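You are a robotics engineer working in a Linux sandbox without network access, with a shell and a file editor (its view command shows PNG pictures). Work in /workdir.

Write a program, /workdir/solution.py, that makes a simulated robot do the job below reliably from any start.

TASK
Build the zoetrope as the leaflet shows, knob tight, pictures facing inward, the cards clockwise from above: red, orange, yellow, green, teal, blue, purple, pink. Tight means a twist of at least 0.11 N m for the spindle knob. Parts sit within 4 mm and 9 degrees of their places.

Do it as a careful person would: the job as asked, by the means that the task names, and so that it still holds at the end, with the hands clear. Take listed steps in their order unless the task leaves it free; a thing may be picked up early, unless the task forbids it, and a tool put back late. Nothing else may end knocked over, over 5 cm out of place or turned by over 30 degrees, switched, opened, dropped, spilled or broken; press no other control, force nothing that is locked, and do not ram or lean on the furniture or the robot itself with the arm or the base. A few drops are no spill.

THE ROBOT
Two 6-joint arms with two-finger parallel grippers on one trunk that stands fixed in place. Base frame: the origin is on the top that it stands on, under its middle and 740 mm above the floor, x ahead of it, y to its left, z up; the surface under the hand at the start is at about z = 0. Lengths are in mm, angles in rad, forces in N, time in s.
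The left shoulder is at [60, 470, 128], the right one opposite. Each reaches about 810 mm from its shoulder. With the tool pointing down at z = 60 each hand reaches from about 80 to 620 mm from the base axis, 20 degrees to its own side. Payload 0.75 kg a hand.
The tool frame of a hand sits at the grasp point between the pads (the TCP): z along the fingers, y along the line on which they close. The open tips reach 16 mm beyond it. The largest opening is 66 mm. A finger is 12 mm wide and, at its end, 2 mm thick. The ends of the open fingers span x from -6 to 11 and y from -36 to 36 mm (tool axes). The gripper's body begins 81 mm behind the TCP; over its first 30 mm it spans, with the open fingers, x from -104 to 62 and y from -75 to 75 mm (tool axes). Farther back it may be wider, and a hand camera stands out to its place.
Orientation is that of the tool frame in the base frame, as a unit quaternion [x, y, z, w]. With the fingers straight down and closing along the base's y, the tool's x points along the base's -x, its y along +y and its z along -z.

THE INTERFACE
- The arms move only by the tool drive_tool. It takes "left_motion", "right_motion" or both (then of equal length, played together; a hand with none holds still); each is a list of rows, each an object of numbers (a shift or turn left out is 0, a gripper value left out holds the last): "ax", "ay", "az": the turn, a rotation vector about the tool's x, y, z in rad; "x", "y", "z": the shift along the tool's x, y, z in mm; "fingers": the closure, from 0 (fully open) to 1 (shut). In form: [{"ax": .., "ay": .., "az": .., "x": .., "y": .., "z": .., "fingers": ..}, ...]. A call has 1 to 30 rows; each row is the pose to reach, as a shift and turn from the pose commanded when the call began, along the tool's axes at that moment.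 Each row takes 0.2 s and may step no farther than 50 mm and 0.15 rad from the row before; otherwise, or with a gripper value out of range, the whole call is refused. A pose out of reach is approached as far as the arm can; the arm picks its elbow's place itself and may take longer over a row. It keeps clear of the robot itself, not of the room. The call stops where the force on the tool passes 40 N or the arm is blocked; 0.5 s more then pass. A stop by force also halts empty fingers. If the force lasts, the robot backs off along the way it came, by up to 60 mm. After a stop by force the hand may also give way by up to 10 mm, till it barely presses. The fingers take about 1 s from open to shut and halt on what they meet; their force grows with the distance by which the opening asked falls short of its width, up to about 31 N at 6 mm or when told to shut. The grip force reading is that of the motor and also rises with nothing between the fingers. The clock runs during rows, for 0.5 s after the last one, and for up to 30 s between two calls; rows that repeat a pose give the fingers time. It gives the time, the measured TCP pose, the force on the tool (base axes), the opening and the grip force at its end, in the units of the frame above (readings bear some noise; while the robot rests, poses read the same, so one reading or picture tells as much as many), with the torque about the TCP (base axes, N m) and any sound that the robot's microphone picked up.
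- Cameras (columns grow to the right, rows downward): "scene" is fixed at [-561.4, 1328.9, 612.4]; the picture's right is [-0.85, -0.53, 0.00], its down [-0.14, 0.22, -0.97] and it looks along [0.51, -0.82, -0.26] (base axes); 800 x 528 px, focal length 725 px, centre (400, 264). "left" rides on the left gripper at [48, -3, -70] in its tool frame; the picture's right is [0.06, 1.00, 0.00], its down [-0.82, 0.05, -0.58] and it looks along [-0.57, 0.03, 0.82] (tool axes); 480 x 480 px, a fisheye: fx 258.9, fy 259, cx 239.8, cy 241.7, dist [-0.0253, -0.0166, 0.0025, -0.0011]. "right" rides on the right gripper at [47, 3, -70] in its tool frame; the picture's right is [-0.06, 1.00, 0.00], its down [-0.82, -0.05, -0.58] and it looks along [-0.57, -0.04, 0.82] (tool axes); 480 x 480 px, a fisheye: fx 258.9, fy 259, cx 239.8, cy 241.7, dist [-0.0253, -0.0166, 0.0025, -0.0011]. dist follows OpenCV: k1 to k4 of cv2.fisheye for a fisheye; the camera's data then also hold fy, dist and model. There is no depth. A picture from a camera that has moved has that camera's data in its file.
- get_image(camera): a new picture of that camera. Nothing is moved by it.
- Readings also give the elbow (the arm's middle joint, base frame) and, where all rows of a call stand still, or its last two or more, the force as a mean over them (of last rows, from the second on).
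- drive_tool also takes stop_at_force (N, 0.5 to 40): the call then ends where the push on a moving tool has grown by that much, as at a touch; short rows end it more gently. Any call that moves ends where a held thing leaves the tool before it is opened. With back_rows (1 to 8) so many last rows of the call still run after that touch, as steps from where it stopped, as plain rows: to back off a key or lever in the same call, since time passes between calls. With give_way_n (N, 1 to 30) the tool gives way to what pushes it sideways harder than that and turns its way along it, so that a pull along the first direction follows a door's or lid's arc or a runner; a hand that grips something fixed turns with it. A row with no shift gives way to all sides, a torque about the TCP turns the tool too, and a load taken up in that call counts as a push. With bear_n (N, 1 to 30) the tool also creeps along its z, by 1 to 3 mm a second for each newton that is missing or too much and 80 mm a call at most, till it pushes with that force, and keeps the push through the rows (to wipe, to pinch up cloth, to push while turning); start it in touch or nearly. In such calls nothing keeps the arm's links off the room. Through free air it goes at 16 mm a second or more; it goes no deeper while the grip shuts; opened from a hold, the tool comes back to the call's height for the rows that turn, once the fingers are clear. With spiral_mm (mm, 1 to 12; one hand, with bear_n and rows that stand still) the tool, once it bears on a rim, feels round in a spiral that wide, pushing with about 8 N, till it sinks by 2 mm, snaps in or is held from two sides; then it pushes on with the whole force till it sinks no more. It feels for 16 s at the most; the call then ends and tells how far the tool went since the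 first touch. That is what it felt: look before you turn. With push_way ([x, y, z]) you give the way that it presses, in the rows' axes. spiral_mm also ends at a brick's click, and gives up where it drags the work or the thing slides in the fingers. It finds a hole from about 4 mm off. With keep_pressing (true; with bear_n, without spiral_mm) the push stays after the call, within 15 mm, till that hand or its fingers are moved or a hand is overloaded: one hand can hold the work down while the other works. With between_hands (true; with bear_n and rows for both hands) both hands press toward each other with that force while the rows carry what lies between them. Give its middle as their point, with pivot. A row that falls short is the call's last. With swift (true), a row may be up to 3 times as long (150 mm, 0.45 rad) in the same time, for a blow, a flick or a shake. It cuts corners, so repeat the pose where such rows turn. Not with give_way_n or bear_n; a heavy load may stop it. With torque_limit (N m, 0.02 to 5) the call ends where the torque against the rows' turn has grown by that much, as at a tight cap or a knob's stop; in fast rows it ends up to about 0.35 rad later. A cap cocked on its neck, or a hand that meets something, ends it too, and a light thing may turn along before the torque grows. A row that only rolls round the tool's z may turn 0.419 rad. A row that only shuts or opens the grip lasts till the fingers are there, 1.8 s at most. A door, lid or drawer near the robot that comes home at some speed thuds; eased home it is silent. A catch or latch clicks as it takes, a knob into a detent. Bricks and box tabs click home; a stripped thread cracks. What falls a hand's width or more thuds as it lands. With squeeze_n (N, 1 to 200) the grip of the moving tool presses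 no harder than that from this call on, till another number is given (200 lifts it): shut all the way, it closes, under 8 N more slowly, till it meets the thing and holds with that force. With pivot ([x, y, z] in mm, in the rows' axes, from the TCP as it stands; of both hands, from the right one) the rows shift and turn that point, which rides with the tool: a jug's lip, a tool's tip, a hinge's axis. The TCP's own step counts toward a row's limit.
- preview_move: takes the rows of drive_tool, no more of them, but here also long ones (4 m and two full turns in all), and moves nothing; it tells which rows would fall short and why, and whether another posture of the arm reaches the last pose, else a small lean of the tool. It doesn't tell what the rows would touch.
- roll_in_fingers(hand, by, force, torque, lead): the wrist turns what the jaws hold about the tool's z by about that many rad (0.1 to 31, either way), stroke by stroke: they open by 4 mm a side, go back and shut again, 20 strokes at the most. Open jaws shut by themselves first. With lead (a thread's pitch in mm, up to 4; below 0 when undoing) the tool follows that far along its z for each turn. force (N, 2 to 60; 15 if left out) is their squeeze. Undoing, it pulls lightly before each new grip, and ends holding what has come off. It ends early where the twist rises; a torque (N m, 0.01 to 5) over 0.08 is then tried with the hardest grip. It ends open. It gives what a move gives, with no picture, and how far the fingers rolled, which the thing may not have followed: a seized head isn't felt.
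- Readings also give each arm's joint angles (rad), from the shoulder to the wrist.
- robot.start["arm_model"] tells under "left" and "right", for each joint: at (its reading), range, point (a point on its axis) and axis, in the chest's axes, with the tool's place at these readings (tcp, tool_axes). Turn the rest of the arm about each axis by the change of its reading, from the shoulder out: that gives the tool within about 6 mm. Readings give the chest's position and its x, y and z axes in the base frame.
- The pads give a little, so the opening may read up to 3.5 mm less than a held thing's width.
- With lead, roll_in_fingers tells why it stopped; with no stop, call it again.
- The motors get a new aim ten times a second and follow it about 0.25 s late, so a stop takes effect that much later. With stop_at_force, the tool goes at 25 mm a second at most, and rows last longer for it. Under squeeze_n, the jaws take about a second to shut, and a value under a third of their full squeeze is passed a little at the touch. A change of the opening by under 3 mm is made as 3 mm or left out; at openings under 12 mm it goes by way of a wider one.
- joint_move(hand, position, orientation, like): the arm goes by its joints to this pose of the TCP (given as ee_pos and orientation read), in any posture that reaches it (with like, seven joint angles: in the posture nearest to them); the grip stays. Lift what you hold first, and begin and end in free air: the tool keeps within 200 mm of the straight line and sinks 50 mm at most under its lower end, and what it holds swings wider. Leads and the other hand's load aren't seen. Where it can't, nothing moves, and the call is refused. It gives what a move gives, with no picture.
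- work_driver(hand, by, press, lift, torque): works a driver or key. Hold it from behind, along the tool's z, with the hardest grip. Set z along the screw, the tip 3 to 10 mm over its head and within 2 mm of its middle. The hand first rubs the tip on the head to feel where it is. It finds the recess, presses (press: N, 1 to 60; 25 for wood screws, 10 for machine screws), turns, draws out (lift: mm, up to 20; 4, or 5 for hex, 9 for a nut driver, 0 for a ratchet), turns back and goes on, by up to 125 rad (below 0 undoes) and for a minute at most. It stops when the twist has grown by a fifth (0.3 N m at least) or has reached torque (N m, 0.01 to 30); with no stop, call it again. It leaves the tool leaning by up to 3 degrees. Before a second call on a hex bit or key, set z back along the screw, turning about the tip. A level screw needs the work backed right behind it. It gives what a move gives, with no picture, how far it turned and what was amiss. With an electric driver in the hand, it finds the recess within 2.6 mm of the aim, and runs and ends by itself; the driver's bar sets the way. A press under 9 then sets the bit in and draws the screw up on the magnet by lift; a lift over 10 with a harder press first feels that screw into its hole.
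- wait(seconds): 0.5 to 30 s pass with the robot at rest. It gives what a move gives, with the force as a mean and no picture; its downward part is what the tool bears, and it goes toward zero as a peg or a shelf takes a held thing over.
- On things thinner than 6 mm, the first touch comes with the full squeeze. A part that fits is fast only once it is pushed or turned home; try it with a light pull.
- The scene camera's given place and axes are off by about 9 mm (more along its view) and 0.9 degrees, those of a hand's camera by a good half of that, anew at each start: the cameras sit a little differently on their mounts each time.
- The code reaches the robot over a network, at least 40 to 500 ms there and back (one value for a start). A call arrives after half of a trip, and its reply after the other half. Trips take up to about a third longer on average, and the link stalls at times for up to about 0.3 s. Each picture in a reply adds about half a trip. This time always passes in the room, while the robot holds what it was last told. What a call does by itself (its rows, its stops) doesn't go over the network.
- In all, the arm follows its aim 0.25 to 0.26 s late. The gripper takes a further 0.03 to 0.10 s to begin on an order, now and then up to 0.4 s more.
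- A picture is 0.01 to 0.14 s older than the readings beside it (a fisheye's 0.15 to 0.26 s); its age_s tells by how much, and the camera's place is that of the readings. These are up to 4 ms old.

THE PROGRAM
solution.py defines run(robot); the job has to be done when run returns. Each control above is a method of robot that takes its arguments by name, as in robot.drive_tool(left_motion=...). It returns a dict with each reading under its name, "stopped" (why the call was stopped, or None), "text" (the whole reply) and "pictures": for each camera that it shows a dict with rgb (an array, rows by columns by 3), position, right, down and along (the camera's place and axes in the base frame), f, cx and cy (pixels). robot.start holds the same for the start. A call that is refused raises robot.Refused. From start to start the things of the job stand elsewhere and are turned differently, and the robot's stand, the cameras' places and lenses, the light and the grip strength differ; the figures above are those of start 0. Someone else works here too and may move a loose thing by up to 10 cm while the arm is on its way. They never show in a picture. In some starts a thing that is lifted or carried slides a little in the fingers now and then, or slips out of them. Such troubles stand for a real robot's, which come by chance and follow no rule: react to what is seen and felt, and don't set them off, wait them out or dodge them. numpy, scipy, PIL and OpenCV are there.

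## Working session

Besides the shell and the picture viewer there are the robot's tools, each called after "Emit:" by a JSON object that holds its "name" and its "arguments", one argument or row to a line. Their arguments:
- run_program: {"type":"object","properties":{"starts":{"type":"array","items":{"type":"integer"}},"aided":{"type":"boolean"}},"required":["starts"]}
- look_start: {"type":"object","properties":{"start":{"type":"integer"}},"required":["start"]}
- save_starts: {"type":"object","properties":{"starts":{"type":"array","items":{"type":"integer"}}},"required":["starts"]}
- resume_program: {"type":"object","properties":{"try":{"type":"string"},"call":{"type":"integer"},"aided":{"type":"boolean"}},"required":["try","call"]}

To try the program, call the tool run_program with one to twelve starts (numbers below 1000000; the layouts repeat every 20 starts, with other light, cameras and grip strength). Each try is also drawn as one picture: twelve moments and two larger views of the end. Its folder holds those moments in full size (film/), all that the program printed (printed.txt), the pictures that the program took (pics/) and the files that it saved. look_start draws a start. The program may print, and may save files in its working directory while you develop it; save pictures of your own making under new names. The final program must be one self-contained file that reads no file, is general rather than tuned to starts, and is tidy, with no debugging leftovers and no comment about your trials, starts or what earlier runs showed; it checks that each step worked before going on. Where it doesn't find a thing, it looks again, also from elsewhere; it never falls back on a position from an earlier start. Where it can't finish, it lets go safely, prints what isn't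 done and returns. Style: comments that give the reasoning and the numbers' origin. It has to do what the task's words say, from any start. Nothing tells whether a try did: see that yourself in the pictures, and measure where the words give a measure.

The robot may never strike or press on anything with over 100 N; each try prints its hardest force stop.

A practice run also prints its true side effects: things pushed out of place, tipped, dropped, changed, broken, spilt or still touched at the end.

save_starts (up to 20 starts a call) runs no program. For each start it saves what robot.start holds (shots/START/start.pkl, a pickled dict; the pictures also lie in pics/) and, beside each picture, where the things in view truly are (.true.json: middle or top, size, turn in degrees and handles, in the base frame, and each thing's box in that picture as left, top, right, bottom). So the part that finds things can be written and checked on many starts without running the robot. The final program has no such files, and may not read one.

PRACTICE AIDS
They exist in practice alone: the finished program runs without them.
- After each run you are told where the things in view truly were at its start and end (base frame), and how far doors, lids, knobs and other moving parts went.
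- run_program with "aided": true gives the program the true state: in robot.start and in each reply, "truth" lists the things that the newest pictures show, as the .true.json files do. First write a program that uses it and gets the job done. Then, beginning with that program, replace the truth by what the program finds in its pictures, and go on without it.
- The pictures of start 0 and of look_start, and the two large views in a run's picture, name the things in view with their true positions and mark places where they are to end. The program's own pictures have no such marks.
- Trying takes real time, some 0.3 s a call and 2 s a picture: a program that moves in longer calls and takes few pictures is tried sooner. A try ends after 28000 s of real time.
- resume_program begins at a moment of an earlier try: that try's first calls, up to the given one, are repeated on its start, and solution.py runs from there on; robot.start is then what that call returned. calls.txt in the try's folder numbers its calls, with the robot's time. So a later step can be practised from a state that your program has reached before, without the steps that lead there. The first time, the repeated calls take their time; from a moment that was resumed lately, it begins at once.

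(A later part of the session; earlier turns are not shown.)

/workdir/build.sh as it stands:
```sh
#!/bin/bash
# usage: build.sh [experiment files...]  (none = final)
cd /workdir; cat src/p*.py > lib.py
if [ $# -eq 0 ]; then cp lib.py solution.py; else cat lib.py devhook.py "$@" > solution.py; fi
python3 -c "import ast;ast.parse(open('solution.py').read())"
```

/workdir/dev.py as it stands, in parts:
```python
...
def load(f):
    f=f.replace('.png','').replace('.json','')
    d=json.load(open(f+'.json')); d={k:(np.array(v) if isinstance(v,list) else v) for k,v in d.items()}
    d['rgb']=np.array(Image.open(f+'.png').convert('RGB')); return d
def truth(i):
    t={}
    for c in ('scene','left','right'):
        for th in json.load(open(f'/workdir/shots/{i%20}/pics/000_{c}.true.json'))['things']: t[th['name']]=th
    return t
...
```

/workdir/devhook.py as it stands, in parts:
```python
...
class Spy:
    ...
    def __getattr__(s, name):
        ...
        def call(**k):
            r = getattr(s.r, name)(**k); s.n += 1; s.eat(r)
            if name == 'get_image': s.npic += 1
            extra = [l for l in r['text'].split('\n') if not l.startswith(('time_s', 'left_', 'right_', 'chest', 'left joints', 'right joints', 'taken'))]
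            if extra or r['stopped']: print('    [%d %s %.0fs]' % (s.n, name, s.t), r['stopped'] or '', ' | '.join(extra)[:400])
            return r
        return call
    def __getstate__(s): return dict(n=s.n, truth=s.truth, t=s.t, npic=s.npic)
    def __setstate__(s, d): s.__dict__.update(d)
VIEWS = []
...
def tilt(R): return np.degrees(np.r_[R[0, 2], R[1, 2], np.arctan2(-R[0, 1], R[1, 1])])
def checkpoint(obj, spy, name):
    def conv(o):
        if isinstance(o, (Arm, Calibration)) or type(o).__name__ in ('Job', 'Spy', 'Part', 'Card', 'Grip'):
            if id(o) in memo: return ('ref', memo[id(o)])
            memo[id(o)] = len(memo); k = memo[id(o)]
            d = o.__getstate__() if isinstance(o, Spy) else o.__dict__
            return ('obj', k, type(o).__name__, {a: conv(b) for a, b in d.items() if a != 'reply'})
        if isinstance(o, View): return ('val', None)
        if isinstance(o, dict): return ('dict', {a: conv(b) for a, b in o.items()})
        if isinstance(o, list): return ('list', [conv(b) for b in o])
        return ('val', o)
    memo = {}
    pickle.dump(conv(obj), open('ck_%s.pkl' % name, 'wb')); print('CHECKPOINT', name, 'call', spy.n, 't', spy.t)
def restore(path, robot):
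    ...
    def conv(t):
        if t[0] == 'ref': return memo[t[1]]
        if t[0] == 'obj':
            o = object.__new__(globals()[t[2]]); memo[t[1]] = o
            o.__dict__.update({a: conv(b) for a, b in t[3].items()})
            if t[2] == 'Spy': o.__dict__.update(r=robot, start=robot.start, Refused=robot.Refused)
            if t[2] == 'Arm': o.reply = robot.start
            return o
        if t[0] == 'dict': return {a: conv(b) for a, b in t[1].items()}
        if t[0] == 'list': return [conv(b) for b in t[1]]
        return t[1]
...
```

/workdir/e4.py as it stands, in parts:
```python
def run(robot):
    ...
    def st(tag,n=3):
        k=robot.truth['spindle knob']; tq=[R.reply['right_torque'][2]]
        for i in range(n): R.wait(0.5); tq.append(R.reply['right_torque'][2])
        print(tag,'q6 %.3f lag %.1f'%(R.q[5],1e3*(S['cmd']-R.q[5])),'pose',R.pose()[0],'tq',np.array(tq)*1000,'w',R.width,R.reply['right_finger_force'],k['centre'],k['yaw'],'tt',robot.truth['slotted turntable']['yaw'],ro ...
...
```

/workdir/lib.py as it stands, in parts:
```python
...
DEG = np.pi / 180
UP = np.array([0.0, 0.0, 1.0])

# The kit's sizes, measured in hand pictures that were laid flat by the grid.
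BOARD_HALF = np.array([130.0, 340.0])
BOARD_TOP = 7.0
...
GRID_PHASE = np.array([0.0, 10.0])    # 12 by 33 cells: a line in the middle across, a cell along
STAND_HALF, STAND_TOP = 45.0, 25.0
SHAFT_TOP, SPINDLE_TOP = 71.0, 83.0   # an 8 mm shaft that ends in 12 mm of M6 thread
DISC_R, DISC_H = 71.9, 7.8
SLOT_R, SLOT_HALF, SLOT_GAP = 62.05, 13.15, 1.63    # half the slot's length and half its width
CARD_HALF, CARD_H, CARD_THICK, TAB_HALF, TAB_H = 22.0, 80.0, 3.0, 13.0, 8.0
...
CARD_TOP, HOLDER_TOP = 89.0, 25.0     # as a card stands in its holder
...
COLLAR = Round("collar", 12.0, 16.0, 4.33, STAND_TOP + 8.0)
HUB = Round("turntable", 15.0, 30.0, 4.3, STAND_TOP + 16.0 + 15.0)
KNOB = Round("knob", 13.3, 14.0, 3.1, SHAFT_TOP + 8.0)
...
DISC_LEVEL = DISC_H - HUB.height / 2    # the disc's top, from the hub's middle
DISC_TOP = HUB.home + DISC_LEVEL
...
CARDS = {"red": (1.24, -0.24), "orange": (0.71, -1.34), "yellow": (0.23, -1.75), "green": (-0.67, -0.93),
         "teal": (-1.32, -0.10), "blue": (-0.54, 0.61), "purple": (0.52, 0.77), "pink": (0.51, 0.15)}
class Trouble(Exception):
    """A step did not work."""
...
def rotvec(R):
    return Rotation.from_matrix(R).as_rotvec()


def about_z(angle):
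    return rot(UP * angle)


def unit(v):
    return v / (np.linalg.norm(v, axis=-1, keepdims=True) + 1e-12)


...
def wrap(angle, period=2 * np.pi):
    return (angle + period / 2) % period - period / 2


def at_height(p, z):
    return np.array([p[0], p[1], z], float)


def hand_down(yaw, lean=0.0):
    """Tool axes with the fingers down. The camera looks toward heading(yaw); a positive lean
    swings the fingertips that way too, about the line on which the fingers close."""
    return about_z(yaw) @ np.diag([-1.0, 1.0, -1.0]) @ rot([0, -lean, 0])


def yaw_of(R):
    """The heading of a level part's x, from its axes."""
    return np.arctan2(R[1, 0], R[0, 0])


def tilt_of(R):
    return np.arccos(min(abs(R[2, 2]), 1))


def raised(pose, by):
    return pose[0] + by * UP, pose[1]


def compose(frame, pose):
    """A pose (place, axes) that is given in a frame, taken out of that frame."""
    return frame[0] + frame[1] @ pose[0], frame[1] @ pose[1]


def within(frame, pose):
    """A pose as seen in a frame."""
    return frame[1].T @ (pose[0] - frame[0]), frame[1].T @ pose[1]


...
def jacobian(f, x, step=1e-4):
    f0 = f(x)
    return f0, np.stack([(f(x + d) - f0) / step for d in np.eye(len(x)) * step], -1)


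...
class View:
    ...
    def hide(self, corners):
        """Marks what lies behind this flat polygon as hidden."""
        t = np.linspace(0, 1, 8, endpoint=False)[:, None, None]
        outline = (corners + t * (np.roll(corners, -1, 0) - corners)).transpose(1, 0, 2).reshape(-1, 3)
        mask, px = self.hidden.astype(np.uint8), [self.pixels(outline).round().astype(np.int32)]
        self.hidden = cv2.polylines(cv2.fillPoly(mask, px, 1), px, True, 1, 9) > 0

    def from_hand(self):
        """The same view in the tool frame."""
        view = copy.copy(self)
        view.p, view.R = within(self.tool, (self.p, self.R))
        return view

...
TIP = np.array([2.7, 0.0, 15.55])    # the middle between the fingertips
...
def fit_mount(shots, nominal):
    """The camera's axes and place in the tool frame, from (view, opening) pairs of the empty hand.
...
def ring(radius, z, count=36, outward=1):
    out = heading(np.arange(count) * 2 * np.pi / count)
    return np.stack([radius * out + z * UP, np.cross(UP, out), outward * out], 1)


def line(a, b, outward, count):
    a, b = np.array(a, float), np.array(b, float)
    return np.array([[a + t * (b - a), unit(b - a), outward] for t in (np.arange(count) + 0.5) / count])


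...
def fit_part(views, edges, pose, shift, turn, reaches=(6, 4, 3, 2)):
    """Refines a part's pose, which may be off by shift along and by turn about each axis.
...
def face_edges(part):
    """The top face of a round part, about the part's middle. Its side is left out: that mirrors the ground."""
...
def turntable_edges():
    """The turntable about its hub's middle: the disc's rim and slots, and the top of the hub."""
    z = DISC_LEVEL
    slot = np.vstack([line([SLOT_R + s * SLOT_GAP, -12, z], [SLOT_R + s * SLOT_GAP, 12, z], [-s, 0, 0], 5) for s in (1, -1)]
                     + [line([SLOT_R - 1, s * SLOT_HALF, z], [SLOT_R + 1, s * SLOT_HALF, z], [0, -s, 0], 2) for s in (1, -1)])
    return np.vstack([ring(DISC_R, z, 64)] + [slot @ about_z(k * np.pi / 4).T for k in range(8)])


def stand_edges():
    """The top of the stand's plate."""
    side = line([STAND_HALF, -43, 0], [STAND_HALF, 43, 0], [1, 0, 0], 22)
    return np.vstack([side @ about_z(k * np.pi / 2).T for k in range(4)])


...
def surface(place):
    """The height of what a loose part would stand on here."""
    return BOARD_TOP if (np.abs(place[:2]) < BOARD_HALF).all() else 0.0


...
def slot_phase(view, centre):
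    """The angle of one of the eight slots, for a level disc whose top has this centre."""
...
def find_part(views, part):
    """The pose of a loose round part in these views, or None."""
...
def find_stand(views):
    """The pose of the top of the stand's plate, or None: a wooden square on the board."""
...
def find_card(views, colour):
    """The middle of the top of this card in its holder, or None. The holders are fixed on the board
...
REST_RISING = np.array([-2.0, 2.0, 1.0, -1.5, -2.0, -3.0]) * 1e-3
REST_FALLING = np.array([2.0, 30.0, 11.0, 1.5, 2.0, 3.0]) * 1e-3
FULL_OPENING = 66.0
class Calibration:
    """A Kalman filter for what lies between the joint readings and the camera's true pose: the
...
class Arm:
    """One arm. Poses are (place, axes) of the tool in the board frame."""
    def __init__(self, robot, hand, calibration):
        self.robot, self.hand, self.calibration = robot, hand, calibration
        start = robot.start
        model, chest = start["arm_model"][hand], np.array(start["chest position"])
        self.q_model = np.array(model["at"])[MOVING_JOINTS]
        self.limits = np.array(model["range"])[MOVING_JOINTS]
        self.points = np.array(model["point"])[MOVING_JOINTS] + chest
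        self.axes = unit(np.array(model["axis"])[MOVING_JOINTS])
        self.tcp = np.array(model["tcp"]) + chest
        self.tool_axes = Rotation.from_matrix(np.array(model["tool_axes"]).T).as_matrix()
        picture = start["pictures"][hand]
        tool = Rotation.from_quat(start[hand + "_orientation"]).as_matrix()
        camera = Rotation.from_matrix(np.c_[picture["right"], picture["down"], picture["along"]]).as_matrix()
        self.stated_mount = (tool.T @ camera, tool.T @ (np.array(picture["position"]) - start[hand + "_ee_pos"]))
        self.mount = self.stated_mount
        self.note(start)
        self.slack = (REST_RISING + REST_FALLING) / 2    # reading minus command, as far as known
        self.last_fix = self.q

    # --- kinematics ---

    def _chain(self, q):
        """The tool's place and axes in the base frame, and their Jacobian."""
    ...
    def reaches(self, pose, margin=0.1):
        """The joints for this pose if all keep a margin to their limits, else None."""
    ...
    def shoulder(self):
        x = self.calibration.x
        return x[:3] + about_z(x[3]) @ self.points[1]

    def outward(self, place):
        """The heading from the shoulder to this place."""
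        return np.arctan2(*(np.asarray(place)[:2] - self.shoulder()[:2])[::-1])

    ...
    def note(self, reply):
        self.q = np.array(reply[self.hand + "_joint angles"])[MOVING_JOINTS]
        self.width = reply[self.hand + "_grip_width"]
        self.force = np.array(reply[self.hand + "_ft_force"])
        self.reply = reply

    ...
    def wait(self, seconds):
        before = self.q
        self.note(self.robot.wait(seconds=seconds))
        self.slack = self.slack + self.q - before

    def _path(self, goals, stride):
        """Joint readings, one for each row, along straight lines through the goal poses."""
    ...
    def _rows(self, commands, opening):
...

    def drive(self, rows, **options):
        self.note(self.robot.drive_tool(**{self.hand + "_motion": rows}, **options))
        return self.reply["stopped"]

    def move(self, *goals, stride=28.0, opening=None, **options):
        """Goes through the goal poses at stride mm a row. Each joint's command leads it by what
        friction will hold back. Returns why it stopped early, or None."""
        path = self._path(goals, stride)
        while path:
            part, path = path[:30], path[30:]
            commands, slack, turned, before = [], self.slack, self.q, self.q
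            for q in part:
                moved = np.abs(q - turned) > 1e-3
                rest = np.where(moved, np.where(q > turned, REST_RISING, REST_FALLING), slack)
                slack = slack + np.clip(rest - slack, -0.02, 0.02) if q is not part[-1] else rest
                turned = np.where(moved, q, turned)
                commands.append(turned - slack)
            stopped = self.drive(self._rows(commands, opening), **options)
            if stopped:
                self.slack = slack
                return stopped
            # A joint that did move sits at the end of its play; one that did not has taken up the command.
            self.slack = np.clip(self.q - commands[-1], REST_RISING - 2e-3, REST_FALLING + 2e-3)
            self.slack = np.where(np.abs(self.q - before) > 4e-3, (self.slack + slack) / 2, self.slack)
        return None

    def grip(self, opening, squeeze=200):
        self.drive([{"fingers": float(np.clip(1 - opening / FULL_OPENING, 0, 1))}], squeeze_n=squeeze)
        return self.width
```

View /workdir/v/a.png

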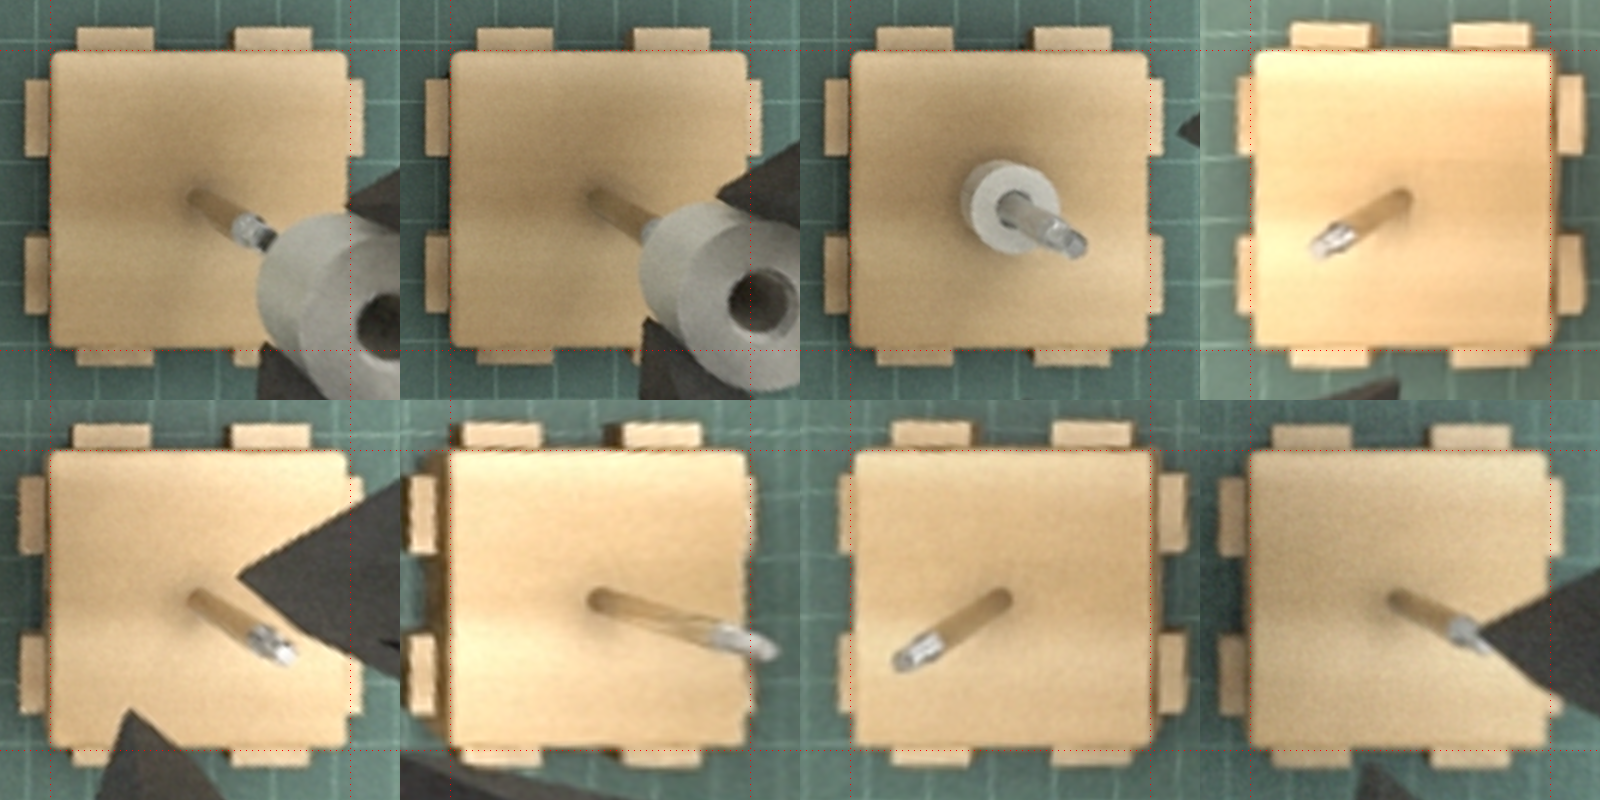

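```bash
cd /workdir; python3 - <<'E'
s=open('src/p2_parts.py').read()
s=s.replace('''    """The top of the stand's plate."""
    side = line([STAND_HALF, -43, 0], [STAND_HALF, 43, 0], [1, 0, 0], 22)
''','''    """The top of the stand's plate, between the blocks of the nest that it sits in."""
    side = np.vstack([line([STAND_HALF, a, 0], [STAND_HALF, b, 0], [1, 0, 0], n)
                      for a, b, n in ((-42, -38, 2), (-10, 10, 8), (38, 42, 2))])
''')
open('src/p2_parts.py','w').write(s)
s=open('src/p0_head.py').read()
s=s.replace("STAND_HALF, STAND_TOP = 45.0, 25.0","STAND_HALF, STAND_TOP = 44.5, 25.0")
open('src/p0_head.py','w').write(s)

s=open('src/p3_arm.py').read()
s=s.replace('''        self.last_fix = self.q

    # --- kinematics''','''        self.last_fix = self.q
        self.load = None    # what the hand holds: a round part, or a card's colour
        self.held = None    # its pose in the tool frame

    # --- kinematics''')
a=s.index("    def drive(self")
s=s[:a]+'''    def drive(self, rows, **options):
        self.note(self.robot.drive_tool(**{self.hand + "_motion": rows}, **options))
        return self.reply["stopped"]

    def passes(self, goals):
        """Whether the arm gets through these poses without meeting a limit or the robot itself."""
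        try:
            path = np.array(self._path(goals, 60.0))
            rows = self._rows(path[::-1][::len(path) // 30 + 1][::-1] - self.slack, None)
            return "fall short" not in self.robot.preview_move(**{self.hand + "_motion": rows})["text"]
        except (Trouble, self.robot.Refused):
            return False

    def move(self, *goals, stride=28.0, opening=None):
        """Goes through the goal poses at stride mm a row."""
        path = self._path(goals, stride)
        for first in range(0, len(path), 30):
            self._follow(path[first:first + 30], opening)

    def _follow(self, path, opening=None):
        """Each joint's command leads it by what friction will hold back."""
        commands, slack, turned, before = [], self.slack, self.q, self.q
        for q in path:
            moved = np.abs(q - turned) > 6e-4
            rest = np.where(moved, np.where(q > turned, REST_RISING, REST_FALLING), slack)
            slack = slack + np.clip(rest - slack, -0.02, 0.02) if q is not path[-1] else rest
            turned = np.where(moved, q, turned)
            commands.append(turned - slack)
        stopped = self.drive(self._rows(commands, opening))
        self.slack = slack
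        if stopped:
            raise Trouble(f"the {self.hand} arm was stopped: {stopped}")
        if len(path) > 1:
            # A joint that did move sits near the end of its play; one that did not has taken up the command.
            left = np.clip(self.q - commands[-1], REST_RISING - 2e-3, REST_FALLING + 2e-3)
            self.slack = np.where(np.abs(self.q - before) > 4e-3, (left + slack) / 2, left)

    def nudge(self, point, shift, yaw):
        """Shifts a point of the tool sideways by a millimetre or two, with the wrist alone. Its joints
        have the least play and the shortest levers, and the hand tips by a quarter degree a millimetre."""
        axes = self.pose()[1]

        def effect(turn):
            p, R = self.pose(self.q + np.r_[0, 0, 0, turn])
            return np.r_[(p + R @ point)[:2], rotvec(R @ axes.T)[2]]

        self._follow([self.q + np.r_[0, 0, 0, np.linalg.solve(jacobian(effect, np.zeros(3))[1], np.r_[shift[:2], yaw])]])

    def roll(self, angle, step, lead=0.0, **options):
        """Rolls the last joint, clockwise from above, and follows a thread of this lead. Returns why it stopped, or None."""
        count = int(np.ceil(abs(angle) / step))
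        self.slack[5] = (REST_RISING if angle > 0 else REST_FALLING)[5]
        for first in range(0, count, 30):
            turns = np.arange(1, min(30, count - first) + 1) * angle / count
            stopped = self.drive([{"az": turn, "z": lead * turn / (2 * np.pi)} for turn in turns.tolist()], **options)
            if stopped:
                return stopped
        return None

    def grip(self, opening, squeeze=200):
        self.drive([{"fingers": float(np.clip(1 - opening / FULL_OPENING, 0, 1))}], squeeze_n=squeeze)
        return self.width

    def release(self, opening):
        self.load = self.held = None
        self.grip(opening)


def hand_points(opening):
    """Points at most 10 mm apart on the outside of the hand, in the tool frame. The fingers, their
    rail and the camera were measured in side views by the other hand; the body is as stated."""
    def patch(xs, ys, z):
        xs, ys = (np.linspace(a, b, int((b - a) / 10) + 2) for a, b in (xs, ys))
        return np.stack(np.meshgrid(xs, ys, z), -1).reshape(-1, 3)

    points = [patch((-20, 20), (-75, 75), -64), patch((40, 64), (-20, 20), -72), patch((-104, 62), (-75, 75), -81)]
    for z in np.linspace(TIP[2], -57, 10):
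        low, high, inner, outer = (np.interp(-z, [-15.5, 0, 20, 40, 57], row) for row in
                                   ([-2, -7, -14, -21, -27], [8, 11, 15, 21, 27], [0, 1.5, 3.5, 5.5, 7], [2, 8.5, 17, 24, 26]))
        finger = patch((low, high), (opening / 2 + inner, opening / 2 + outer), z)
        points += [finger, finger * [1, -1, 1]]
    return np.vstack(points)
'''
open('src/p3_arm.py','w').write(s)
E
cat > src/p4_job.py <<'E'


# ---------------------------------------------------------------------------------------------
# The job
# ---------------------------------------------------------------------------------------------

PARKED = {"left": (np.array([-70.0, 370.0, 215.0]), hand_down(-20 * DEG)),
          "right": (np.array([-70.0, -320.0, 215.0]), hand_down(20 * DEG))}
# First looks as (place, yaw, opening). They cover the board, and the changes of yaw and opening
# separate the camera's mount from the joints' offsets.
SURVEY = {"left": [([-20, 170, 190], -40, 40), ([-50, 210, 200], 0, 66), ([-70, 320, 200], -60, 20)],
          "right": [([100, -230, 200], 0, 66), ([-70, -205, 200], 0, 66), ([-110, -90, 200], -90, 40), ([0, -40, 180], 50, 20)]}
# Cards go in over the stand's corners, where a push cannot tip it, and edge-on to the arm, so that the
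# slot's narrow way is governed by the base joint, which has the least play. The left hand has to
# lean to reach that far.
STATION = {"left": 45 * DEG, "right": -45 * DEG}
CARD_LEAN = {"left": 25 * DEG, "right": 0.0}
PINCH = np.array([2.5, 0.0, 12.0])    # the pads bear just behind the fingertips
CARD_PINCH = 14.0                     # below the card's top: on the band of colour, above the picture
# How far above a part's middle it is pinched: the tips stay 2.5 mm and more off what it stands on.
PINCH_HEIGHT = {COLLAR: -0.5, HUB: 6.0, KNOB: -1.0}
TWIST_WANTED = 0.185    # N m as read: 0.11 asked for, 0.03 of joint friction, and a margin for noise


def pinch_of(part):
    """The knob is taken on the wrist's axis, as it is going to be turned."""
    return PINCH * [part is not KNOB, 1, 1]


def lean_for(axis):
    """The hand's lean at which this direction of the tool frame points up."""
    return np.arctan2(-axis[0], -axis[2])


class Job:
    def __init__(self, robot):
        calibration = Calibration()
        self.robot = robot
        self.left, self.right = (Arm(robot, hand, calibration) for hand in ("left", "right"))
        self.stand = None    # the pose of the top of its plate
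        self.loose = {}      # round part: its pose when last seen, or None
        self.holders = {}    # colour: the middle of the card's top in its holder
        self.table = None    # the mounted turntable's pose, with its x through the red card's slot
        self.seated = []     # the colours that stand in the turntable
        self.done = []

    # --- getting about ---

    def spindle(self, z):
        return at_height(self.stand[0], z)

    def clearance(self, points, but=None):
        """The least distance from these points to the things on the table. Each is taken as an upright
        block: its middle, its half sizes, the radius of its corners and its top."""
        blocks = [(self.stand[0], (52, 52), 0, STAND_TOP), (self.stand[0], (0, 0), 4, SPINDLE_TOP)]
        if self.table is not None:
            blocks += [(self.stand[0], (0, 0), DISC_R, DISC_TOP), (self.stand[0], (0, 0), HUB.radius, SPINDLE_TOP + 3)]
        for top in self.holders.values():
            blocks += [(top, (2, CARD_HALF), 0, CARD_TOP), (top, (7, 28), 0, HOLDER_TOP)]
        for part, pose in self.loose.items():
            if pose is not None and part is not but:
                blocks.append((pose[0], (0, 0), part.radius + 2, pose[0][2] + part.height / 2 + 2))
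                if part is HUB:
                    blocks.append((pose[0], (0, 0), DISC_R, pose[0][2] + DISC_LEVEL))
        # The leaflet stands 20 mm or more behind the board and leans back by 27 degrees.
        least = 0.89 * (BOARD_HALF[0] + 20 + 0.5 * points[:, 2] - points[:, 0]).min()
        for middle, half, radius, top in blocks:
            beside = np.linalg.norm(np.maximum(np.abs(points[:, :2] - middle[:2]) - half, 0), axis=1) - radius
            least = min(least, np.hypot(np.maximum(beside, 0), np.maximum(points[:, 2] - top, 0)).min())
        return least

    def headroom(self, arm):
        """The height of the TCP at which the hand and its load pass 18 mm over everything."""
        hang = 16 if arm.load is None else 82 if arm.load in CARDS else 36 if arm.load is HUB else 24
        return (DISC_TOP - TAB_H + CARD_H if self.seated else CARD_TOP) + 18 + hang

    def route(self, arm, goal):
        """Up, across and down to the goal."""
        here, z = arm.pose(), self.headroom(arm)
        up = [raised(here, z - here[0][2])] if here[0][2] < z - 5 else []
        return up + ([raised(goal, z - goal[0][2])] if goal[0][2] < z - 5 else []) + [goal]

    def travel(self, arm, goal, opening=None):
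        self.park(self.left if arm is self.right else self.right)
        arm.move(*self.route(arm, goal), opening=opening)

    def park(self, arm):
        if np.linalg.norm(arm.pose()[0] - PARKED[arm.hand][0]) > 70:
            arm.move(*self.route(arm, PARKED[arm.hand]))

    def first_passable(self, options):
        """Of (cost, arm, pose), the cheapest that the arm can get to. The mast stands close to the board,
        so the pose is tried 10 mm nearer to it, to leave room for corrections."""
        for _, arm, pose in sorted(options, key=lambda option: option[0])[:80]:
            self.park(self.left if arm is self.right else self.right)
            toward_mast = unit(at_height(arm.calibration.x[:2] - pose[0][:2], 0))
            if arm.passes(self.route(arm, (pose[0] + 10 * toward_mast, pose[1]))):
                return arm, pose
        raise Trouble("no way of the hands leads there")

    def look(self, arm):
        """A picture in which the cards that stand in the turntable mask what is behind them."""
        view = arm.look()
        for colour in self.seated:
            p, R = self.seat(colour)
            view.hide(p + np.array([[0, -1, 0], [0, 1, 0], [0, 1, -1], [0, -1, -1]]) * [1, CARD_HALF, CARD_H - TAB_H] @ R.T)
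        return view

    def line_up(self, arm, point, aim, tolerance):
        """Brings a point of the tool to its aim, by looking and correcting. aim(view) gives the place and
        the hand's axes that are wanted. Returns the last view."""
        for attempt in range(9):
            view = self.look(arm)
            place, axes = aim(view)
            shift, turn = place - view.tool[0] - view.tool[1] @ point(), rotvec(axes @ view.tool[1].T)
            off = np.hypot(*shift[:2])
            if off > 3 or np.linalg.norm(turn) > 1.5 * DEG or abs(shift[2]) > 3:
                # The shoulder and elbow only come to rest predictably at the end of a slow way down.
                goal = (place - axes @ point(), axes)
                if shift[2] > -3:
                    arm.move(raised(goal, 7), stride=6)
                arm.move(goal, stride=3)
            elif off > tolerance * (1 + attempt / 8) or abs(turn[2]) > 0.7 * DEG:
                arm.nudge(point(), shift, turn[2])
            else:
                return view
        raise Trouble(f"the {arm.hand} hand does not come to rest where it should")

    def lower(self, arm, view, point, z, stride=3.0):
        """Goes straight down from where the view was taken until this point of the tool is at height z."""
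        arm.move(raised(arm.pose(), z - (view.tool[0] + view.tool[1] @ point)[2]), stride=stride)

    # --- finding things ---

    def survey(self):
        shots = {arm: [(arm.look(self.robot.start["pictures"][arm.hand]), arm.width)] for arm in (self.left, self.right)}
        for arm, taken in shots.items():
            for place, yaw, opening in SURVEY[arm.hand]:
                arm.move((np.array(place, float), hand_down(yaw * DEG)), opening=opening)
                taken.append((arm.look(), arm.width))
            arm.mount = fit_mount(taken, arm.stated_mount)
        views = [view for taken in shots.values() for view, _ in taken if view.located]
        self.stand = find_stand(views) or self.search("stand", find_stand)
        for colour in CARDS:
            top = find_card(views, colour)
            self.holders[colour] = self.search(colour + " card", lambda v: find_card(v, colour)) if top is None else top
        self.loose = {part: find_part(views, part) for part in (COLLAR, HUB, KNOB)}

    def search(self, name, find, near=np.zeros(3)):
        """Looks down on one patch of the table after the other, the nearest first, until find succeeds."""
        patches = [at_height(near, 0)] + [np.array([x, y, 0.0]) for x in (-190, -60, 90) for y in range(-390, 391, 130)]
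        for patch in sorted(patches, key=lambda p: np.linalg.norm(p - near)):
            options = [(np.linalg.norm(patch - arm.shoulder()) + 20 * abs(turn), arm,
                        (at_height(patch, 190), hand_down(arm.outward(patch) + turn)))
                       for arm in (self.left, self.right) for turn in (0, 1.5, -1.5)]
            try:
                arm, pose = self.first_passable([option for option in options if option[1].reaches(option[2]) is not None])
            except Trouble:
                continue
            self.travel(arm, pose, FULL_OPENING)
            found = find([self.look(arm)])
            if found is not None:
                return found
        raise Trouble(f"the {name} is nowhere to be seen")

    # --- the round parts ---

    def fits_spindle(self, arm, part, lean):
        """Whether this arm can put the part on the spindle, held so that it is upright at this lean."""
        if part is KNOB:
            return arm is self.right and abs(lean) < 6 * DEG
        return abs(lean) < 31 * DEG and arm.reaches((self.spindle(150), hand_down(arm.outward(self.stand[0]), lean))) is not None

    def grasp_pose(self, part, axes):
        middle, own = self.loose[part]
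        place = middle + own[:, 2] * PINCH_HEIGHT[part] - axes @ pinch_of(part)
        tips = place + np.array([[x, y, TIP[2]] for x in (-4, 10) for y in (-1.8 * part.radius, 1.8 * part.radius)]) @ axes.T
        return place + UP * max(0, *(surface(tip) + 1.5 - tip[2] for tip in tips)), axes

    def choose_grasp(self, part):
        """The arm and the hand's pose for taking the part: clear of everything, the pads on the part's
        side, and if it can be, so that the part goes straight on to the spindle."""
        points, options = hand_points(2 * part.radius + 16), []
        for yaw in np.arange(0, 360, 15) * DEG:
            for lean in np.array([0, 15, -15, 25, -25, 35]) * DEG:
                pose = self.grasp_pose(part, hand_down(yaw, lean))
                axis = self.loose[part][1][:, 2] @ pose[1]
                room = self.clearance(pose[0] + points @ pose[1].T, part)
                if abs(axis[1]) > 0.17 or room < 3:
                    continue
                for arm in (self.left, self.right):
                    q = arm.reaches(pose, 0.25)
                    if q is not None and arm.reaches(raised(pose, 145 - pose[0][2])) is not None:
                        cost = 4 * max(12 - room, 0) + 20 * (abs(lean) + abs(lean_for(axis))) + 3 * abs(q[5]) + 60 * abs(axis[1])
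                        options.append((cost + 35 * (not self.fits_spindle(arm, part, lean_for(axis))), arm, pose))
        return self.first_passable(options)

    def pick(self, part):
        """Takes the loose part and returns the arm. The hand looks again at each step down, since
        somebody may have moved the part meanwhile."""
        near = np.zeros(3)
        for _ in range(6):
            if self.loose[part] is None:
                self.loose[part] = self.search(part.name, lambda views: find_part(views, part), near)
            arm, grasp = self.choose_grasp(part)
            planned, views = self.loose[part], []
            near = planned[0]
            self.travel(arm, raised(grasp, self.headroom(arm) + 5 - grasp[0][2]), 2 * part.radius + 16)
            for height, stride in ((45, 14), (20, 6), (0, 4), (None, 0)):
                views = [self.look(arm)] + views[:1]
                seen = self.loose[part] = self.sight(views, part) if height is not None else self.sight(views[:1], part)
                if seen is None or np.linalg.norm(seen[0] - near) > 6 or seen[1][:, 2] @ planned[1][:, 2] < np.cos(15 * DEG):
                    break
                if height is not None:
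                    arm.move(raised(self.grasp_pose(part, grasp[1]), height), stride=stride)
            else:
                if self.close_on(arm, part, views[0]):
                    return arm
        raise Trouble(f"the {part.name} could not be picked up")

    def sight(self, views, part):
        """The part's pose in these views, the newest first. It is looked for where it was, then anywhere."""
        old, edges = self.loose[part], face_edges(part)
        if part is HUB:
            edges = np.vstack([edges, turntable_edges()])
        tilted = tilt_of(old[1]) > 0.01
        pose, match = fit_part(views[:1], edges, old, [2, 2, 0.5], [0.05 * tilted, 0.05 * tilted, 0.05], (4, 3, 2))
        if match > 0.7 or (match > 0.45 and len(views) == 1 and np.linalg.norm(views[0].tool[0] - pose[0]) < 30):
            return pose
        return find_part(views[:1], part)

    def close_on(self, arm, part, view):
        """Shuts the fingers on the part and lifts it. Returns whether the hand has it."""
        held = within(view.tool, self.loose[part])
        if np.linalg.norm(held[0] + held[1][:, 2] * PINCH_HEIGHT[part] - pinch_of(part)) > 4.5:
            return False
        if abs(arm.grip(0, 200 if part is KNOB else 15) + 1 - 2 * part.radius) > 2.5:
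            arm.release(2 * part.radius + 16)
            return False
        # The pads centre the part and square it to themselves.
        axis = unit(held[1][:, 2] * [1, 0, 1])
        arm.load, arm.held = part, (held[0] * [1, 0, 1], np.c_[np.cross([0, 1, 0], axis), [0, 1, 0], axis])
        self.loose[part] = None
        arm.move(raised(arm.pose(), 30), stride=8)
        return True

    def check_load(self, arm, view):
        """Measures how the part now lies in the fingers."""
        part, edges = arm.load, face_edges(arm.load)
        if abs(arm.width + 1 - 2 * part.radius) > 3.5:
            raise Trouble(f"the {part.name} has slipped out of the fingers")
        if part is HUB:
            edges = np.vstack([edges, ring(DISC_R, DISC_LEVEL, 64)])
        # A small face shows its tilt to 2 degrees only, so a lesser change is not believed.
        pose = fit_part([view.from_hand()], edges, arm.held, [2, 0.3, 3], [0, 0.1, 0], (8, 5, 3, 2))[0]
        if part is not HUB and pose[1][:, 2] @ arm.held[1][:, 2] > np.cos(3.5 * DEG):
            pose = fit_part([view.from_hand()], edges, arm.held, [1, 0.3, 2], 0, (5, 3, 2))[0]
        arm.held = pose

    def set_down(self, arm):
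        """Stands the held part on a free spot of the board, from which it can be taken straight."""
        part, options = arm.load, []
        lean = np.clip(lean_for(arm.held[1][:, 2]), -25 * DEG, 30 * DEG)
        points = hand_points(2 * part.radius + 16)
        for x in (-100, -75, -50):
            for y in range(-260, 261, 20):
                spot = np.array([x, y, BOARD_TOP + part.height / 2 + 1.5])
                if np.linalg.norm(spot[:2] - self.stand[0][:2]) < DISC_R + 45 or self.right.reaches(raised((spot, hand_down(0)), 140)) is None:
                    continue
                for turn in (0, 0.8, -0.8, 1.6, -1.6):
                    axes = hand_down(arm.outward(spot) + turn, lean)
                    pose = (spot - axes @ arm.held[0], axes)
                    room = min(self.clearance(pose[0] + points @ axes.T) + 15, self.clearance(spot[None]) - 25)
                    if room > 20 and arm.reaches(raised(pose, 130)) is not None:
                        options.append((np.linalg.norm(spot - arm.pose()[0]) - 6 * min(room, 35) + 10 * abs(turn) - x, arm, pose))
        pose = self.first_passable(options)[1]
        self.travel(arm, raised(pose, 30))
        arm.move(raised(pose, 12), stride=6)
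        view = self.look(arm)
        self.check_load(arm, view)
        own = view.tool[1] @ arm.held[1]
        lowest = part.height / 2 * abs(own[2, 2]) + part.radius * np.sin(tilt_of(own))
        self.lower(arm, view, arm.held[0], BOARD_TOP + lowest + 0.5)
        place = compose(arm.pose(), arm.held)[0]
        arm.release(2 * part.radius + 16)
        self.loose[part] = (at_height(place, BOARD_TOP + part.height / 2), np.eye(3))

    def make_room(self):
        """The turntable overhangs the stand. A knob that lies there is moved aside first."""
        if self.loose[KNOB] is None:
            self.loose[KNOB] = self.search(KNOB.name, lambda views: find_part(views, KNOB))
        if np.linalg.norm(self.loose[KNOB][0][:2] - self.stand[0][:2]) < DISC_R + 26:
            self.set_down(self.pick(KNOB))

    def see_stand(self, view):
        """The stand has a little play in its nest. Once on, the turntable hides it and shows its place."""
        if self.table is None:
            pose, match = fit_part([view], stand_edges(), self.stand, [1, 1, 0], [0, 0, 0.02], (3, 2))
            self.stand = pose if match > 0.5 else self.stand
        else:
            edges = [turntable_edges()] + [face_edges(KNOB) + [UP * (KNOB.home - HUB.home), 0 * UP, 0 * UP]] * (KNOB.name in self.done)
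            pose, match = fit_part([view], np.vstack(edges), (at_height(self.table[0], HUB.home), self.table[1]),
                                   [1, 1, 0.2], [0.015, 0.015, 0.03], (4, 3, 2))
            if match > 0.4:
                self.table = pose
                self.stand = (at_height(pose[0], STAND_TOP), self.stand[1])

    def put_on_spindle(self, arm):
        """Threads the held part on the spindle. The knob stays in the hand, resting on the thread."""
        part = arm.load

        def mouth():
            return arm.held[0] - arm.held[1][:, 2] * part.height / 2

        def axes():
            return hand_down(arm.outward(self.stand[0]), lean_for(arm.held[1][:, 2]))

        def aim(z):
            def at(view):
                self.check_load(arm, view)
                if part is not HUB:    # which hides the stand
                    self.see_stand(view)
                return self.spindle(z), axes()
            return at

        self.travel(arm, (self.spindle(SPINDLE_TOP + 30) - axes() @ mouth(), axes()))
        arm.move((self.spindle(SPINDLE_TOP + 16) - axes() @ mouth(), axes()), stride=5)
        view = self.line_up(arm, mouth, aim(SPINDLE_TOP + 4), 0.4)
        # The knob's bore takes 5 mm of the tip before its thread bears; the others go on to the shaft.
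        self.lower(arm, view, mouth(), SPINDLE_TOP - (7 if part is KNOB else 8))
        view = self.look(arm)
        self.check_load(arm, view)
        if (view.tool[0] + view.tool[1] @ mouth())[2] > SPINDLE_TOP - 2.5:
            raise Trouble(f"the {part.name} has missed the spindle")
        if part is KNOB:
            return
        # The stand is light and the fit is close, so the hand would rock it on the way down:
        # the part slides the last bit by itself.
        arm.nudge(mouth(), self.spindle(0) - view.tool[0] - view.tool[1] @ mouth(), 0)
        self.lower(arm, view, mouth(), part.home - part.height / 2 + (8 if part is COLLAR else 16), 4)
        self.look(arm)
        arm.release(2 * part.radius + 14)

    def height_on_spindle(self, view, part):
        """The height of the part's middle, or None if it is not on the spindle."""
        edges = ring(DISC_R, DISC_LEVEL, 64) if part is HUB else face_edges(part)
        fits = [fit_part([view], edges, (self.spindle(z), np.eye(3)), [0.5, 0.5, 3], 0, (3, 2))
                for z in np.arange(part.home, SPINDLE_TOP + part.height / 2 + 3, 4)]
        pose, match = max(fits, key=lambda fit: fit[1])
        return pose[0][2] if match > 0.5 else None

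    def mount(self, part):
        arm = self.pick(part)
        for _ in range(2):
            if not self.fits_spindle(arm, part, lean_for(arm.held[1][:, 2])):
                self.set_down(arm)
                arm = self.pick(part)
        self.put_on_spindle(arm)
        if part is KNOB:
            return self.tighten()
        arm.move(raised(arm.pose(), 135 - arm.pose()[0][2]), stride=12)
        view = self.look(arm)
        height = self.height_on_spindle(view, part)
        if height is None or height > part.home + 2.5:
            raise Trouble(f"the {part.name} is not down on the spindle")
        if part is HUB:
            self.table = (self.spindle(HUB.home), about_z(slot_phase(view, self.spindle(DISC_TOP))))
        self.see_stand(view)

    # --- the knob ---

    def centre_hand(self, wrist, z, tolerance):
        """Brings the right hand's axis on to the spindle's, at this height of the fingertips and with its last joint at wrist."""
        arm, axes = self.right, hand_down(self.right.outward(self.stand[0]) - wrist)

        def aim(view):
            self.see_stand(view)
            return self.spindle(z), axes

        return self.line_up(arm, lambda: TIP * UP, aim, tolerance)

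    def twist(self):
        """The torque about the vertical, as the mean of some noisy readings."""
        readings = [self.right.reply["right_torque"][2]]
        for _ in range(3):
            self.right.wait(0.5)
            readings.append(self.right.reply["right_torque"][2])
        return np.mean(readings)

    def tighten(self):
        """Screws the knob down in strokes of the wrist. The seat comes abruptly, and pads that slip on
        it would drag the light stand along, so the strokes are slow and end on the torque."""
        arm, reach = self.right, 2.6
        for _ in range(14):    # the thread takes six turns
            stopped = arm.roll(reach - arm.q[5], 0.1, lead=1.0, torque_limit=0.06)
            if stopped:
                arm.slack = np.zeros(6)
            arm.release(2 * KNOB.radius + 12)
            view = self.look(arm)
            height = self.height_on_spindle(view, KNOB)
            if height is None:
                raise Trouble("the knob has come off the spindle")
            if stopped and height < KNOB.home + 1.2:
                break
            arm.roll(-reach - arm.q[5], 0.4)
            self.centre_hand(-reach, max(height - 4.5, SHAFT_TOP + 4), 0.5)
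            arm.grip(0)
        else:
            raise Trouble("the knob does not come to its seat")
        arm.roll(-arm.q[5], 0.4)
        self.centre_hand(0, SHAFT_TOP + 4, 0.5)
        arm.grip(0)
        twists = []
        for _ in range(20):    # the twist grows by 0.014 N m a step
            arm.roll(0.02, 0.02)
            twists.append(self.twist())
            if np.mean(twists[-2:]) > TWIST_WANTED:
                break
        arm.release(2 * KNOB.radius + 12)
        if max(twists) < 0.15:
            raise Trouble("the knob is not tight")

    # --- the cards ---

    def seat(self, colour):
        """The pose of a card in its slot; the slots follow each other clockwise from the red one."""
        turn = about_z(-list(CARDS).index(colour) * np.pi / 4)
        return compose(self.table, (turn @ [SLOT_R, 0, DISC_LEVEL - TAB_H + CARD_H], turn))

    def see_ring(self):
        """Looks into the ring of cards from right above the spindle, where no card hides a slot."""
        arm, axes = self.right, hand_down(-50 * DEG)
        self.travel(arm, (self.spindle(245) - axes @ arm.mount[1], axes), FULL_OPENING)
        view = self.look(arm)
        self.see_stand(view)
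        return view

    def turn_table(self, angle):
        """Turns the turntable by its hub. The light grip passes the narrower knob without touching it."""
        arm = self.right
        self.travel(arm, (self.spindle(150), hand_down(arm.outward(self.stand[0]) - angle / 2)), 40)
        self.centre_hand(angle / 2, 118, 1.5)
        self.centre_hand(angle / 2, DISC_TOP + 15, 0.7)
        if abs(arm.grip(0, 6) + 0.5 - 2 * HUB.radius) < 1.8:
            before = arm.q[5]
            arm.roll(-angle, 0.08)
            self.table = (self.table[0], about_z(yaw_of(self.table[1]) + before - arm.q[5]))
        arm.grip(40)
        arm.move(raised(arm.pose(), 70), stride=10)

    def present(self, colour, arm):
        """Turns the card's slot to the arm's station."""
        for _ in range(4):
            angle = wrap(STATION[arm.hand] - yaw_of(self.seat(colour)[1]))
            if abs(angle) < 7 * DEG:
                return
            self.turn_table(angle)
            self.see_ring()
        raise Trouble("the turntable does not turn")

    def card_hand(self, arm, card):
        """The hand's axes for a card in this pose: the camera looks along the card, away from the arm."""
        return hand_down(yaw_of(card[1]) + (np.pi / 2 if arm is self.right else -np.pi / 2), CARD_LEAN[arm.hand])

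    def pick_card(self, colour, arm):
        card = (self.holders[colour], np.eye(3))
        axes = self.card_hand(arm, card)
        place = card[0] - CARD_PINCH * UP
        self.travel(arm, (place + 55 * UP - axes @ PINCH, axes), 20)
        self.look(arm)
        arm.move((place + 24 * UP - axes @ PINCH, axes), stride=8)
        view = self.line_up(arm, lambda: PINCH, lambda view: (place, axes), 0.6)
        if not 0.8 < arm.grip(0) < 3.6:
            arm.release(20)
            raise Trouble(f"the fingers have missed the {colour} card")
        held = within(view.tool, card)
        up = unit(held[1][:, 2] * [1, 0, 1])
        normal = np.array([0, np.sign(held[1][1, 0]), 0])
        arm.load, arm.held = colour, (held[0] * [1, 0, 1], np.c_[normal, np.cross(up, normal), up])
        arm.move(raised(arm.pose(), 26), stride=5)

    def insert_card(self, arm):
        colour = arm.load

        def foot():
            return arm.held[0] - arm.held[1][:, 2] * CARD_H

        def aim(height):
            def at(view):
                if view is not None:
                    self.see_stand(view)
                top, own = self.seat(colour)
                return top - own[:, 2] * (CARD_H - TAB_H) + height * UP, about_z(yaw_of(own)) @ arm.held[1].T
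            return at

        def go(height, **how):
            place, axes = aim(height)(None)
            arm.move(*self.route(arm, (place - axes @ foot(), axes))[how.pop("skip", 0):], **how)

        place, axes = aim(85)(None)
        self.travel(arm, (place - axes @ foot(), axes))
        for _ in range(4):
            for height, stride in ((30, 12), (14, 5)):
                view = self.look(arm)
                if arm.width < 0.8:
                    raise Trouble(f"the {colour} card has slipped out of the fingers")
                arm.held = fit_held_card(view, arm.held, PINCH)
                place, axes = aim(height)(view)
                arm.move((place - axes @ foot(), axes), stride=stride)
            view = self.line_up(arm, foot, aim(4), 0.35)
            self.lower(arm, view, foot(), aim(-TAB_H - 1.5)(None)[0][2])
            view = self.look(arm)
            if (view.tool[0] + view.tool[1] @ foot())[2] < DISC_TOP - 5.5:
                arm.release(16)
                arm.move(raised(arm.pose(), 35), stride=8)
                self.seated.append(colour)
                return
            arm.move(raised(arm.pose(), 45), stride=8)
        raise Trouble(f"the {colour} card does not go into its slot")

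    def add_card(self, colour):
        top = self.holders[colour]
        arm = self.left if top[1] > self.stand[0][1] else self.right
        if not self.seated:    # any slot will do for the first card
            self.table = (self.table[0], about_z(STATION[arm.hand] + wrap(yaw_of(self.table[1]) - STATION[arm.hand], np.pi / 4)))
        self.present(colour, arm)
        self.pick_card(colour, arm)
        self.insert_card(arm)

    def steps(self):
        yield "survey", self.survey
        yield COLLAR.name, lambda: self.mount(COLLAR)
        yield "room for the turntable", self.make_room
        yield HUB.name, lambda: self.mount(HUB)
        yield KNOB.name, lambda: self.mount(KNOB)
        for colour in CARDS:
            yield colour + " card", lambda: self.add_card(colour)

    def work(self):
        for name, step in self.steps():
            if name not in self.done:
                step()
                self.done.append(name)
        self.see_ring()


def run(robot):
    job = Job(robot)
    try:
        job.work()
    except Trouble as trouble:
        print("Not finished:", trouble)
    job.park(job.left)
    job.park(job.right)
E
cat > devrun.py <<'E'
import sys, functools
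LOG = open('log.txt', 'a', buffering=1)
def log(*a): print(*a, file=LOG)
def fmt(x):
    if isinstance(x, Arm): return x.hand
    if isinstance(x, Round): return x.name
    if isinstance(x, View): return 'v%s' % getattr(x, 'id', '?')
    if isinstance(x, np.ndarray) and x.shape == (3, 3): return 'R' + str(tilt(x))
    if isinstance(x, np.ndarray): return str(x) if x.size < 9 else 'arr'
    if isinstance(x, (tuple, list)): return '(' + ' '.join(fmt(a) for a in x[:4]) + ')'
    if isinstance(x, float): return '%.3f' % x
    if callable(x): return ''
    return str(x)
DEPTH = [0]; JOB = [None]
def trace(cls, name, pre=True, extra=None):
    f = getattr(cls, name)
    def g(self, *a, **k):
        sp = JOB[0].robot; ind = '  ' * DEPTH[0]; head = '%s%s %s' % (ind, name, ' '.join(fmt(x) for x in a))
        if pre: log(head, '[call %d t %.0f]' % (sp.n, sp.t))
        DEPTH[0] += 1
        try: r = f(self, *a, **k)
        except Trouble as e: log(ind + name, 'TROUBLE', e); raise
        finally: DEPTH[0] -= 1
        if r is not None or not pre or extra: log(head if not pre else ind + name, '->', fmt(r), extra(self, r, *a) if extra else '')
        return r
    setattr(cls, name, g)
def truth_of(name):
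    sp = JOB[0].robot
    for n, t in sp.truth.items():
        if n.startswith(name + ' ') or n.endswith(' ' + name): return 'T:%s y%d t%d' % (np.array(t['centre']) - sp.o, t['yaw'], t['tilt'])
    return ''
def lname(a): return a.load if isinstance(a.load, str) else a.load.name if a.load else None
for n in 'survey search pick set_down put_on_spindle mount tighten turn_table pick_card insert_card add_card line_up see_ring recover'.split():
    if hasattr(Job, n): trace(Job, n)
trace(Job, 'choose_grasp', False); trace(Job, 'sight', False, lambda j, r, v, p: truth_of(p.name)); trace(Job, 'close_on', False); trace(Job, 'twist', False)
trace(Job, 'height_on_spindle', False, lambda j, r, v, p: truth_of(p.name))
trace(Job, 'check_load', False, lambda j, r, a, v: '%s lean %.1f at %s %s' % (a.held[0], lean_for(a.held[1][:, 2]) / DEG, compose(v.tool, a.held)[0], truth_of(a.load.name)))
trace(Job, 'see_stand', False, lambda j, r, v: '%s %s' % (np.round(j.stand[0][:2], 2).tolist(), '' if j.table is None else '%s %.1f %s' % (tilt(j.table[1]), j.table[0][2], truth_of('turntable'))))
trace(Job, 'look', False, lambda j, r, a: '%s tool %s%s pred %s w %.1f %s' % ('' if r.located else 'UNLOC', r.tool[0], tilt(r.tool[1]), r.tool[0] - a.pose()[0], a.width, truth_of(lname(a)) if a.load else ''))
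trace(Arm, 'nudge', False); trace(Arm, 'grip', False); trace(Arm, 'roll', False); trace(Arm, 'passes', False); trace(Job, 'lower', False)
_move = Arm.move
def _m(self, *g, **k):
    _move(self, *g, **k); log('  ' * DEPTH[0] + 'move', self.hand, fmt(g[-1]), k.get('stride', ''), 'err', self.pose()[0] - g[-1][0])
Arm.move = _m
_fhc = fit_held_card
def fit_held_card(v, pose, pinch):
    r = _fhc(v, pose, pinch); log('  ' * DEPTH[0] + 'held card', r[0], 'foot', r[0] - 80 * r[1][:, 2]); return r
_steps = Job.steps
def _s(self):
    for name, step in _steps(self):
        if name not in self.done:
            if name == STOP: raise Trouble('dev stop')
            checkpoint(self, self.robot, name.split()[0])
        yield name, step
Job.steps = _s
_Job = Job; STOP = None; RESUME = None
_run = run
def run(robot):
    global Job
    if RESUME: j = restore(RESUME, robot)
    else:
        sp = Spy(robot); sp.o = np.r_[sp.truth['zoetrope kit board']['centre'][:2], 0] if sp.truth else 0; j = _Job(sp)
    JOB[0] = j; _Job.__new__ = lambda cls, r=None: j; _Job.__init__ = lambda s, r: None
    try: _run(j.robot)
    except Exception: log(traceback.format_exc()); print(traceback.format_exc()[-600:])
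    log('END', j.done, j.robot.n, j.robot.t, j.robot.npic)
E
python3 - <<'E'
s=open('/workdir/devhook.py').read()
s=s.replace("if extra or r['stopped']: print(","if (extra or r['stopped']) and name != 'preview_move': log(")
s=s.replace("; print('CHECKPOINT'","; log('CHECKPOINT'")
s=s.replace("npic=s.npic)\n","npic=s.npic, o=s.__dict__.get('o'))\n")
s=s.replace("        if isinstance(o, dict): return","        if isinstance(o, Round): return ('round', o.name)\n        if isinstance(o, dict): return ('items', [(conv(a), conv(b)) for a, b in o.items()])\n        if isinstance(o, dict): return")
s=s.replace("        if t[0] == 'dict'","        if t[0] == 'round': return {p.name: p for p in (COLLAR, HUB, KNOB)}[t[1]]\n        if t[0] == 'items': return {conv(a): conv(b) for a, b in t[1]}\n        if t[0] == 'dict'")
open('/workdir/devhook.py','w').write(s)
E
./build.sh devrun.py; python3 - <<'E'
import sys; sys.path.insert(0,'/workdir')
import pickle,lib,numpy as np,time
from lib import *
class R: pass
r=R(); r.start=pickle.load(open('/workdir/shots/0/start.pkl','rb'))
j=Job(r)
for a in(j.left,j.right): a.look(r.start['pictures'][a.hand])
for a in(j.left,j.right): print(a.reaches(PARKED[a.hand]),a.limits.T)
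print(len(hand_points(40)))
t=time.time(); 
for i in range(20): j.right.reaches(PARKED['right'])
print((time.time()-t)/20)
E
```

```text
[ 0.64260601 -0.31627951  1.94676083 -0.05425722  1.50008041  0.29924542] [[-3.05433 -1.81514  0.03491 -3.05433 -1.8326  -3.05433]
 [ 3.05433  1.22173  3.10669  3.05433  2.19911  3.05433]]
[ 0.45578565 -0.40740279  2.0128713  -0.05367915  1.54020562  0.14052698] [[-3.05433 -1.81514  0.03491 -3.05433 -1.8326  -3.05433]
 [ 3.05433  1.22173  3.10669  3.05433  2.19911  3.05433]]
682
0.0025151610374450684
```

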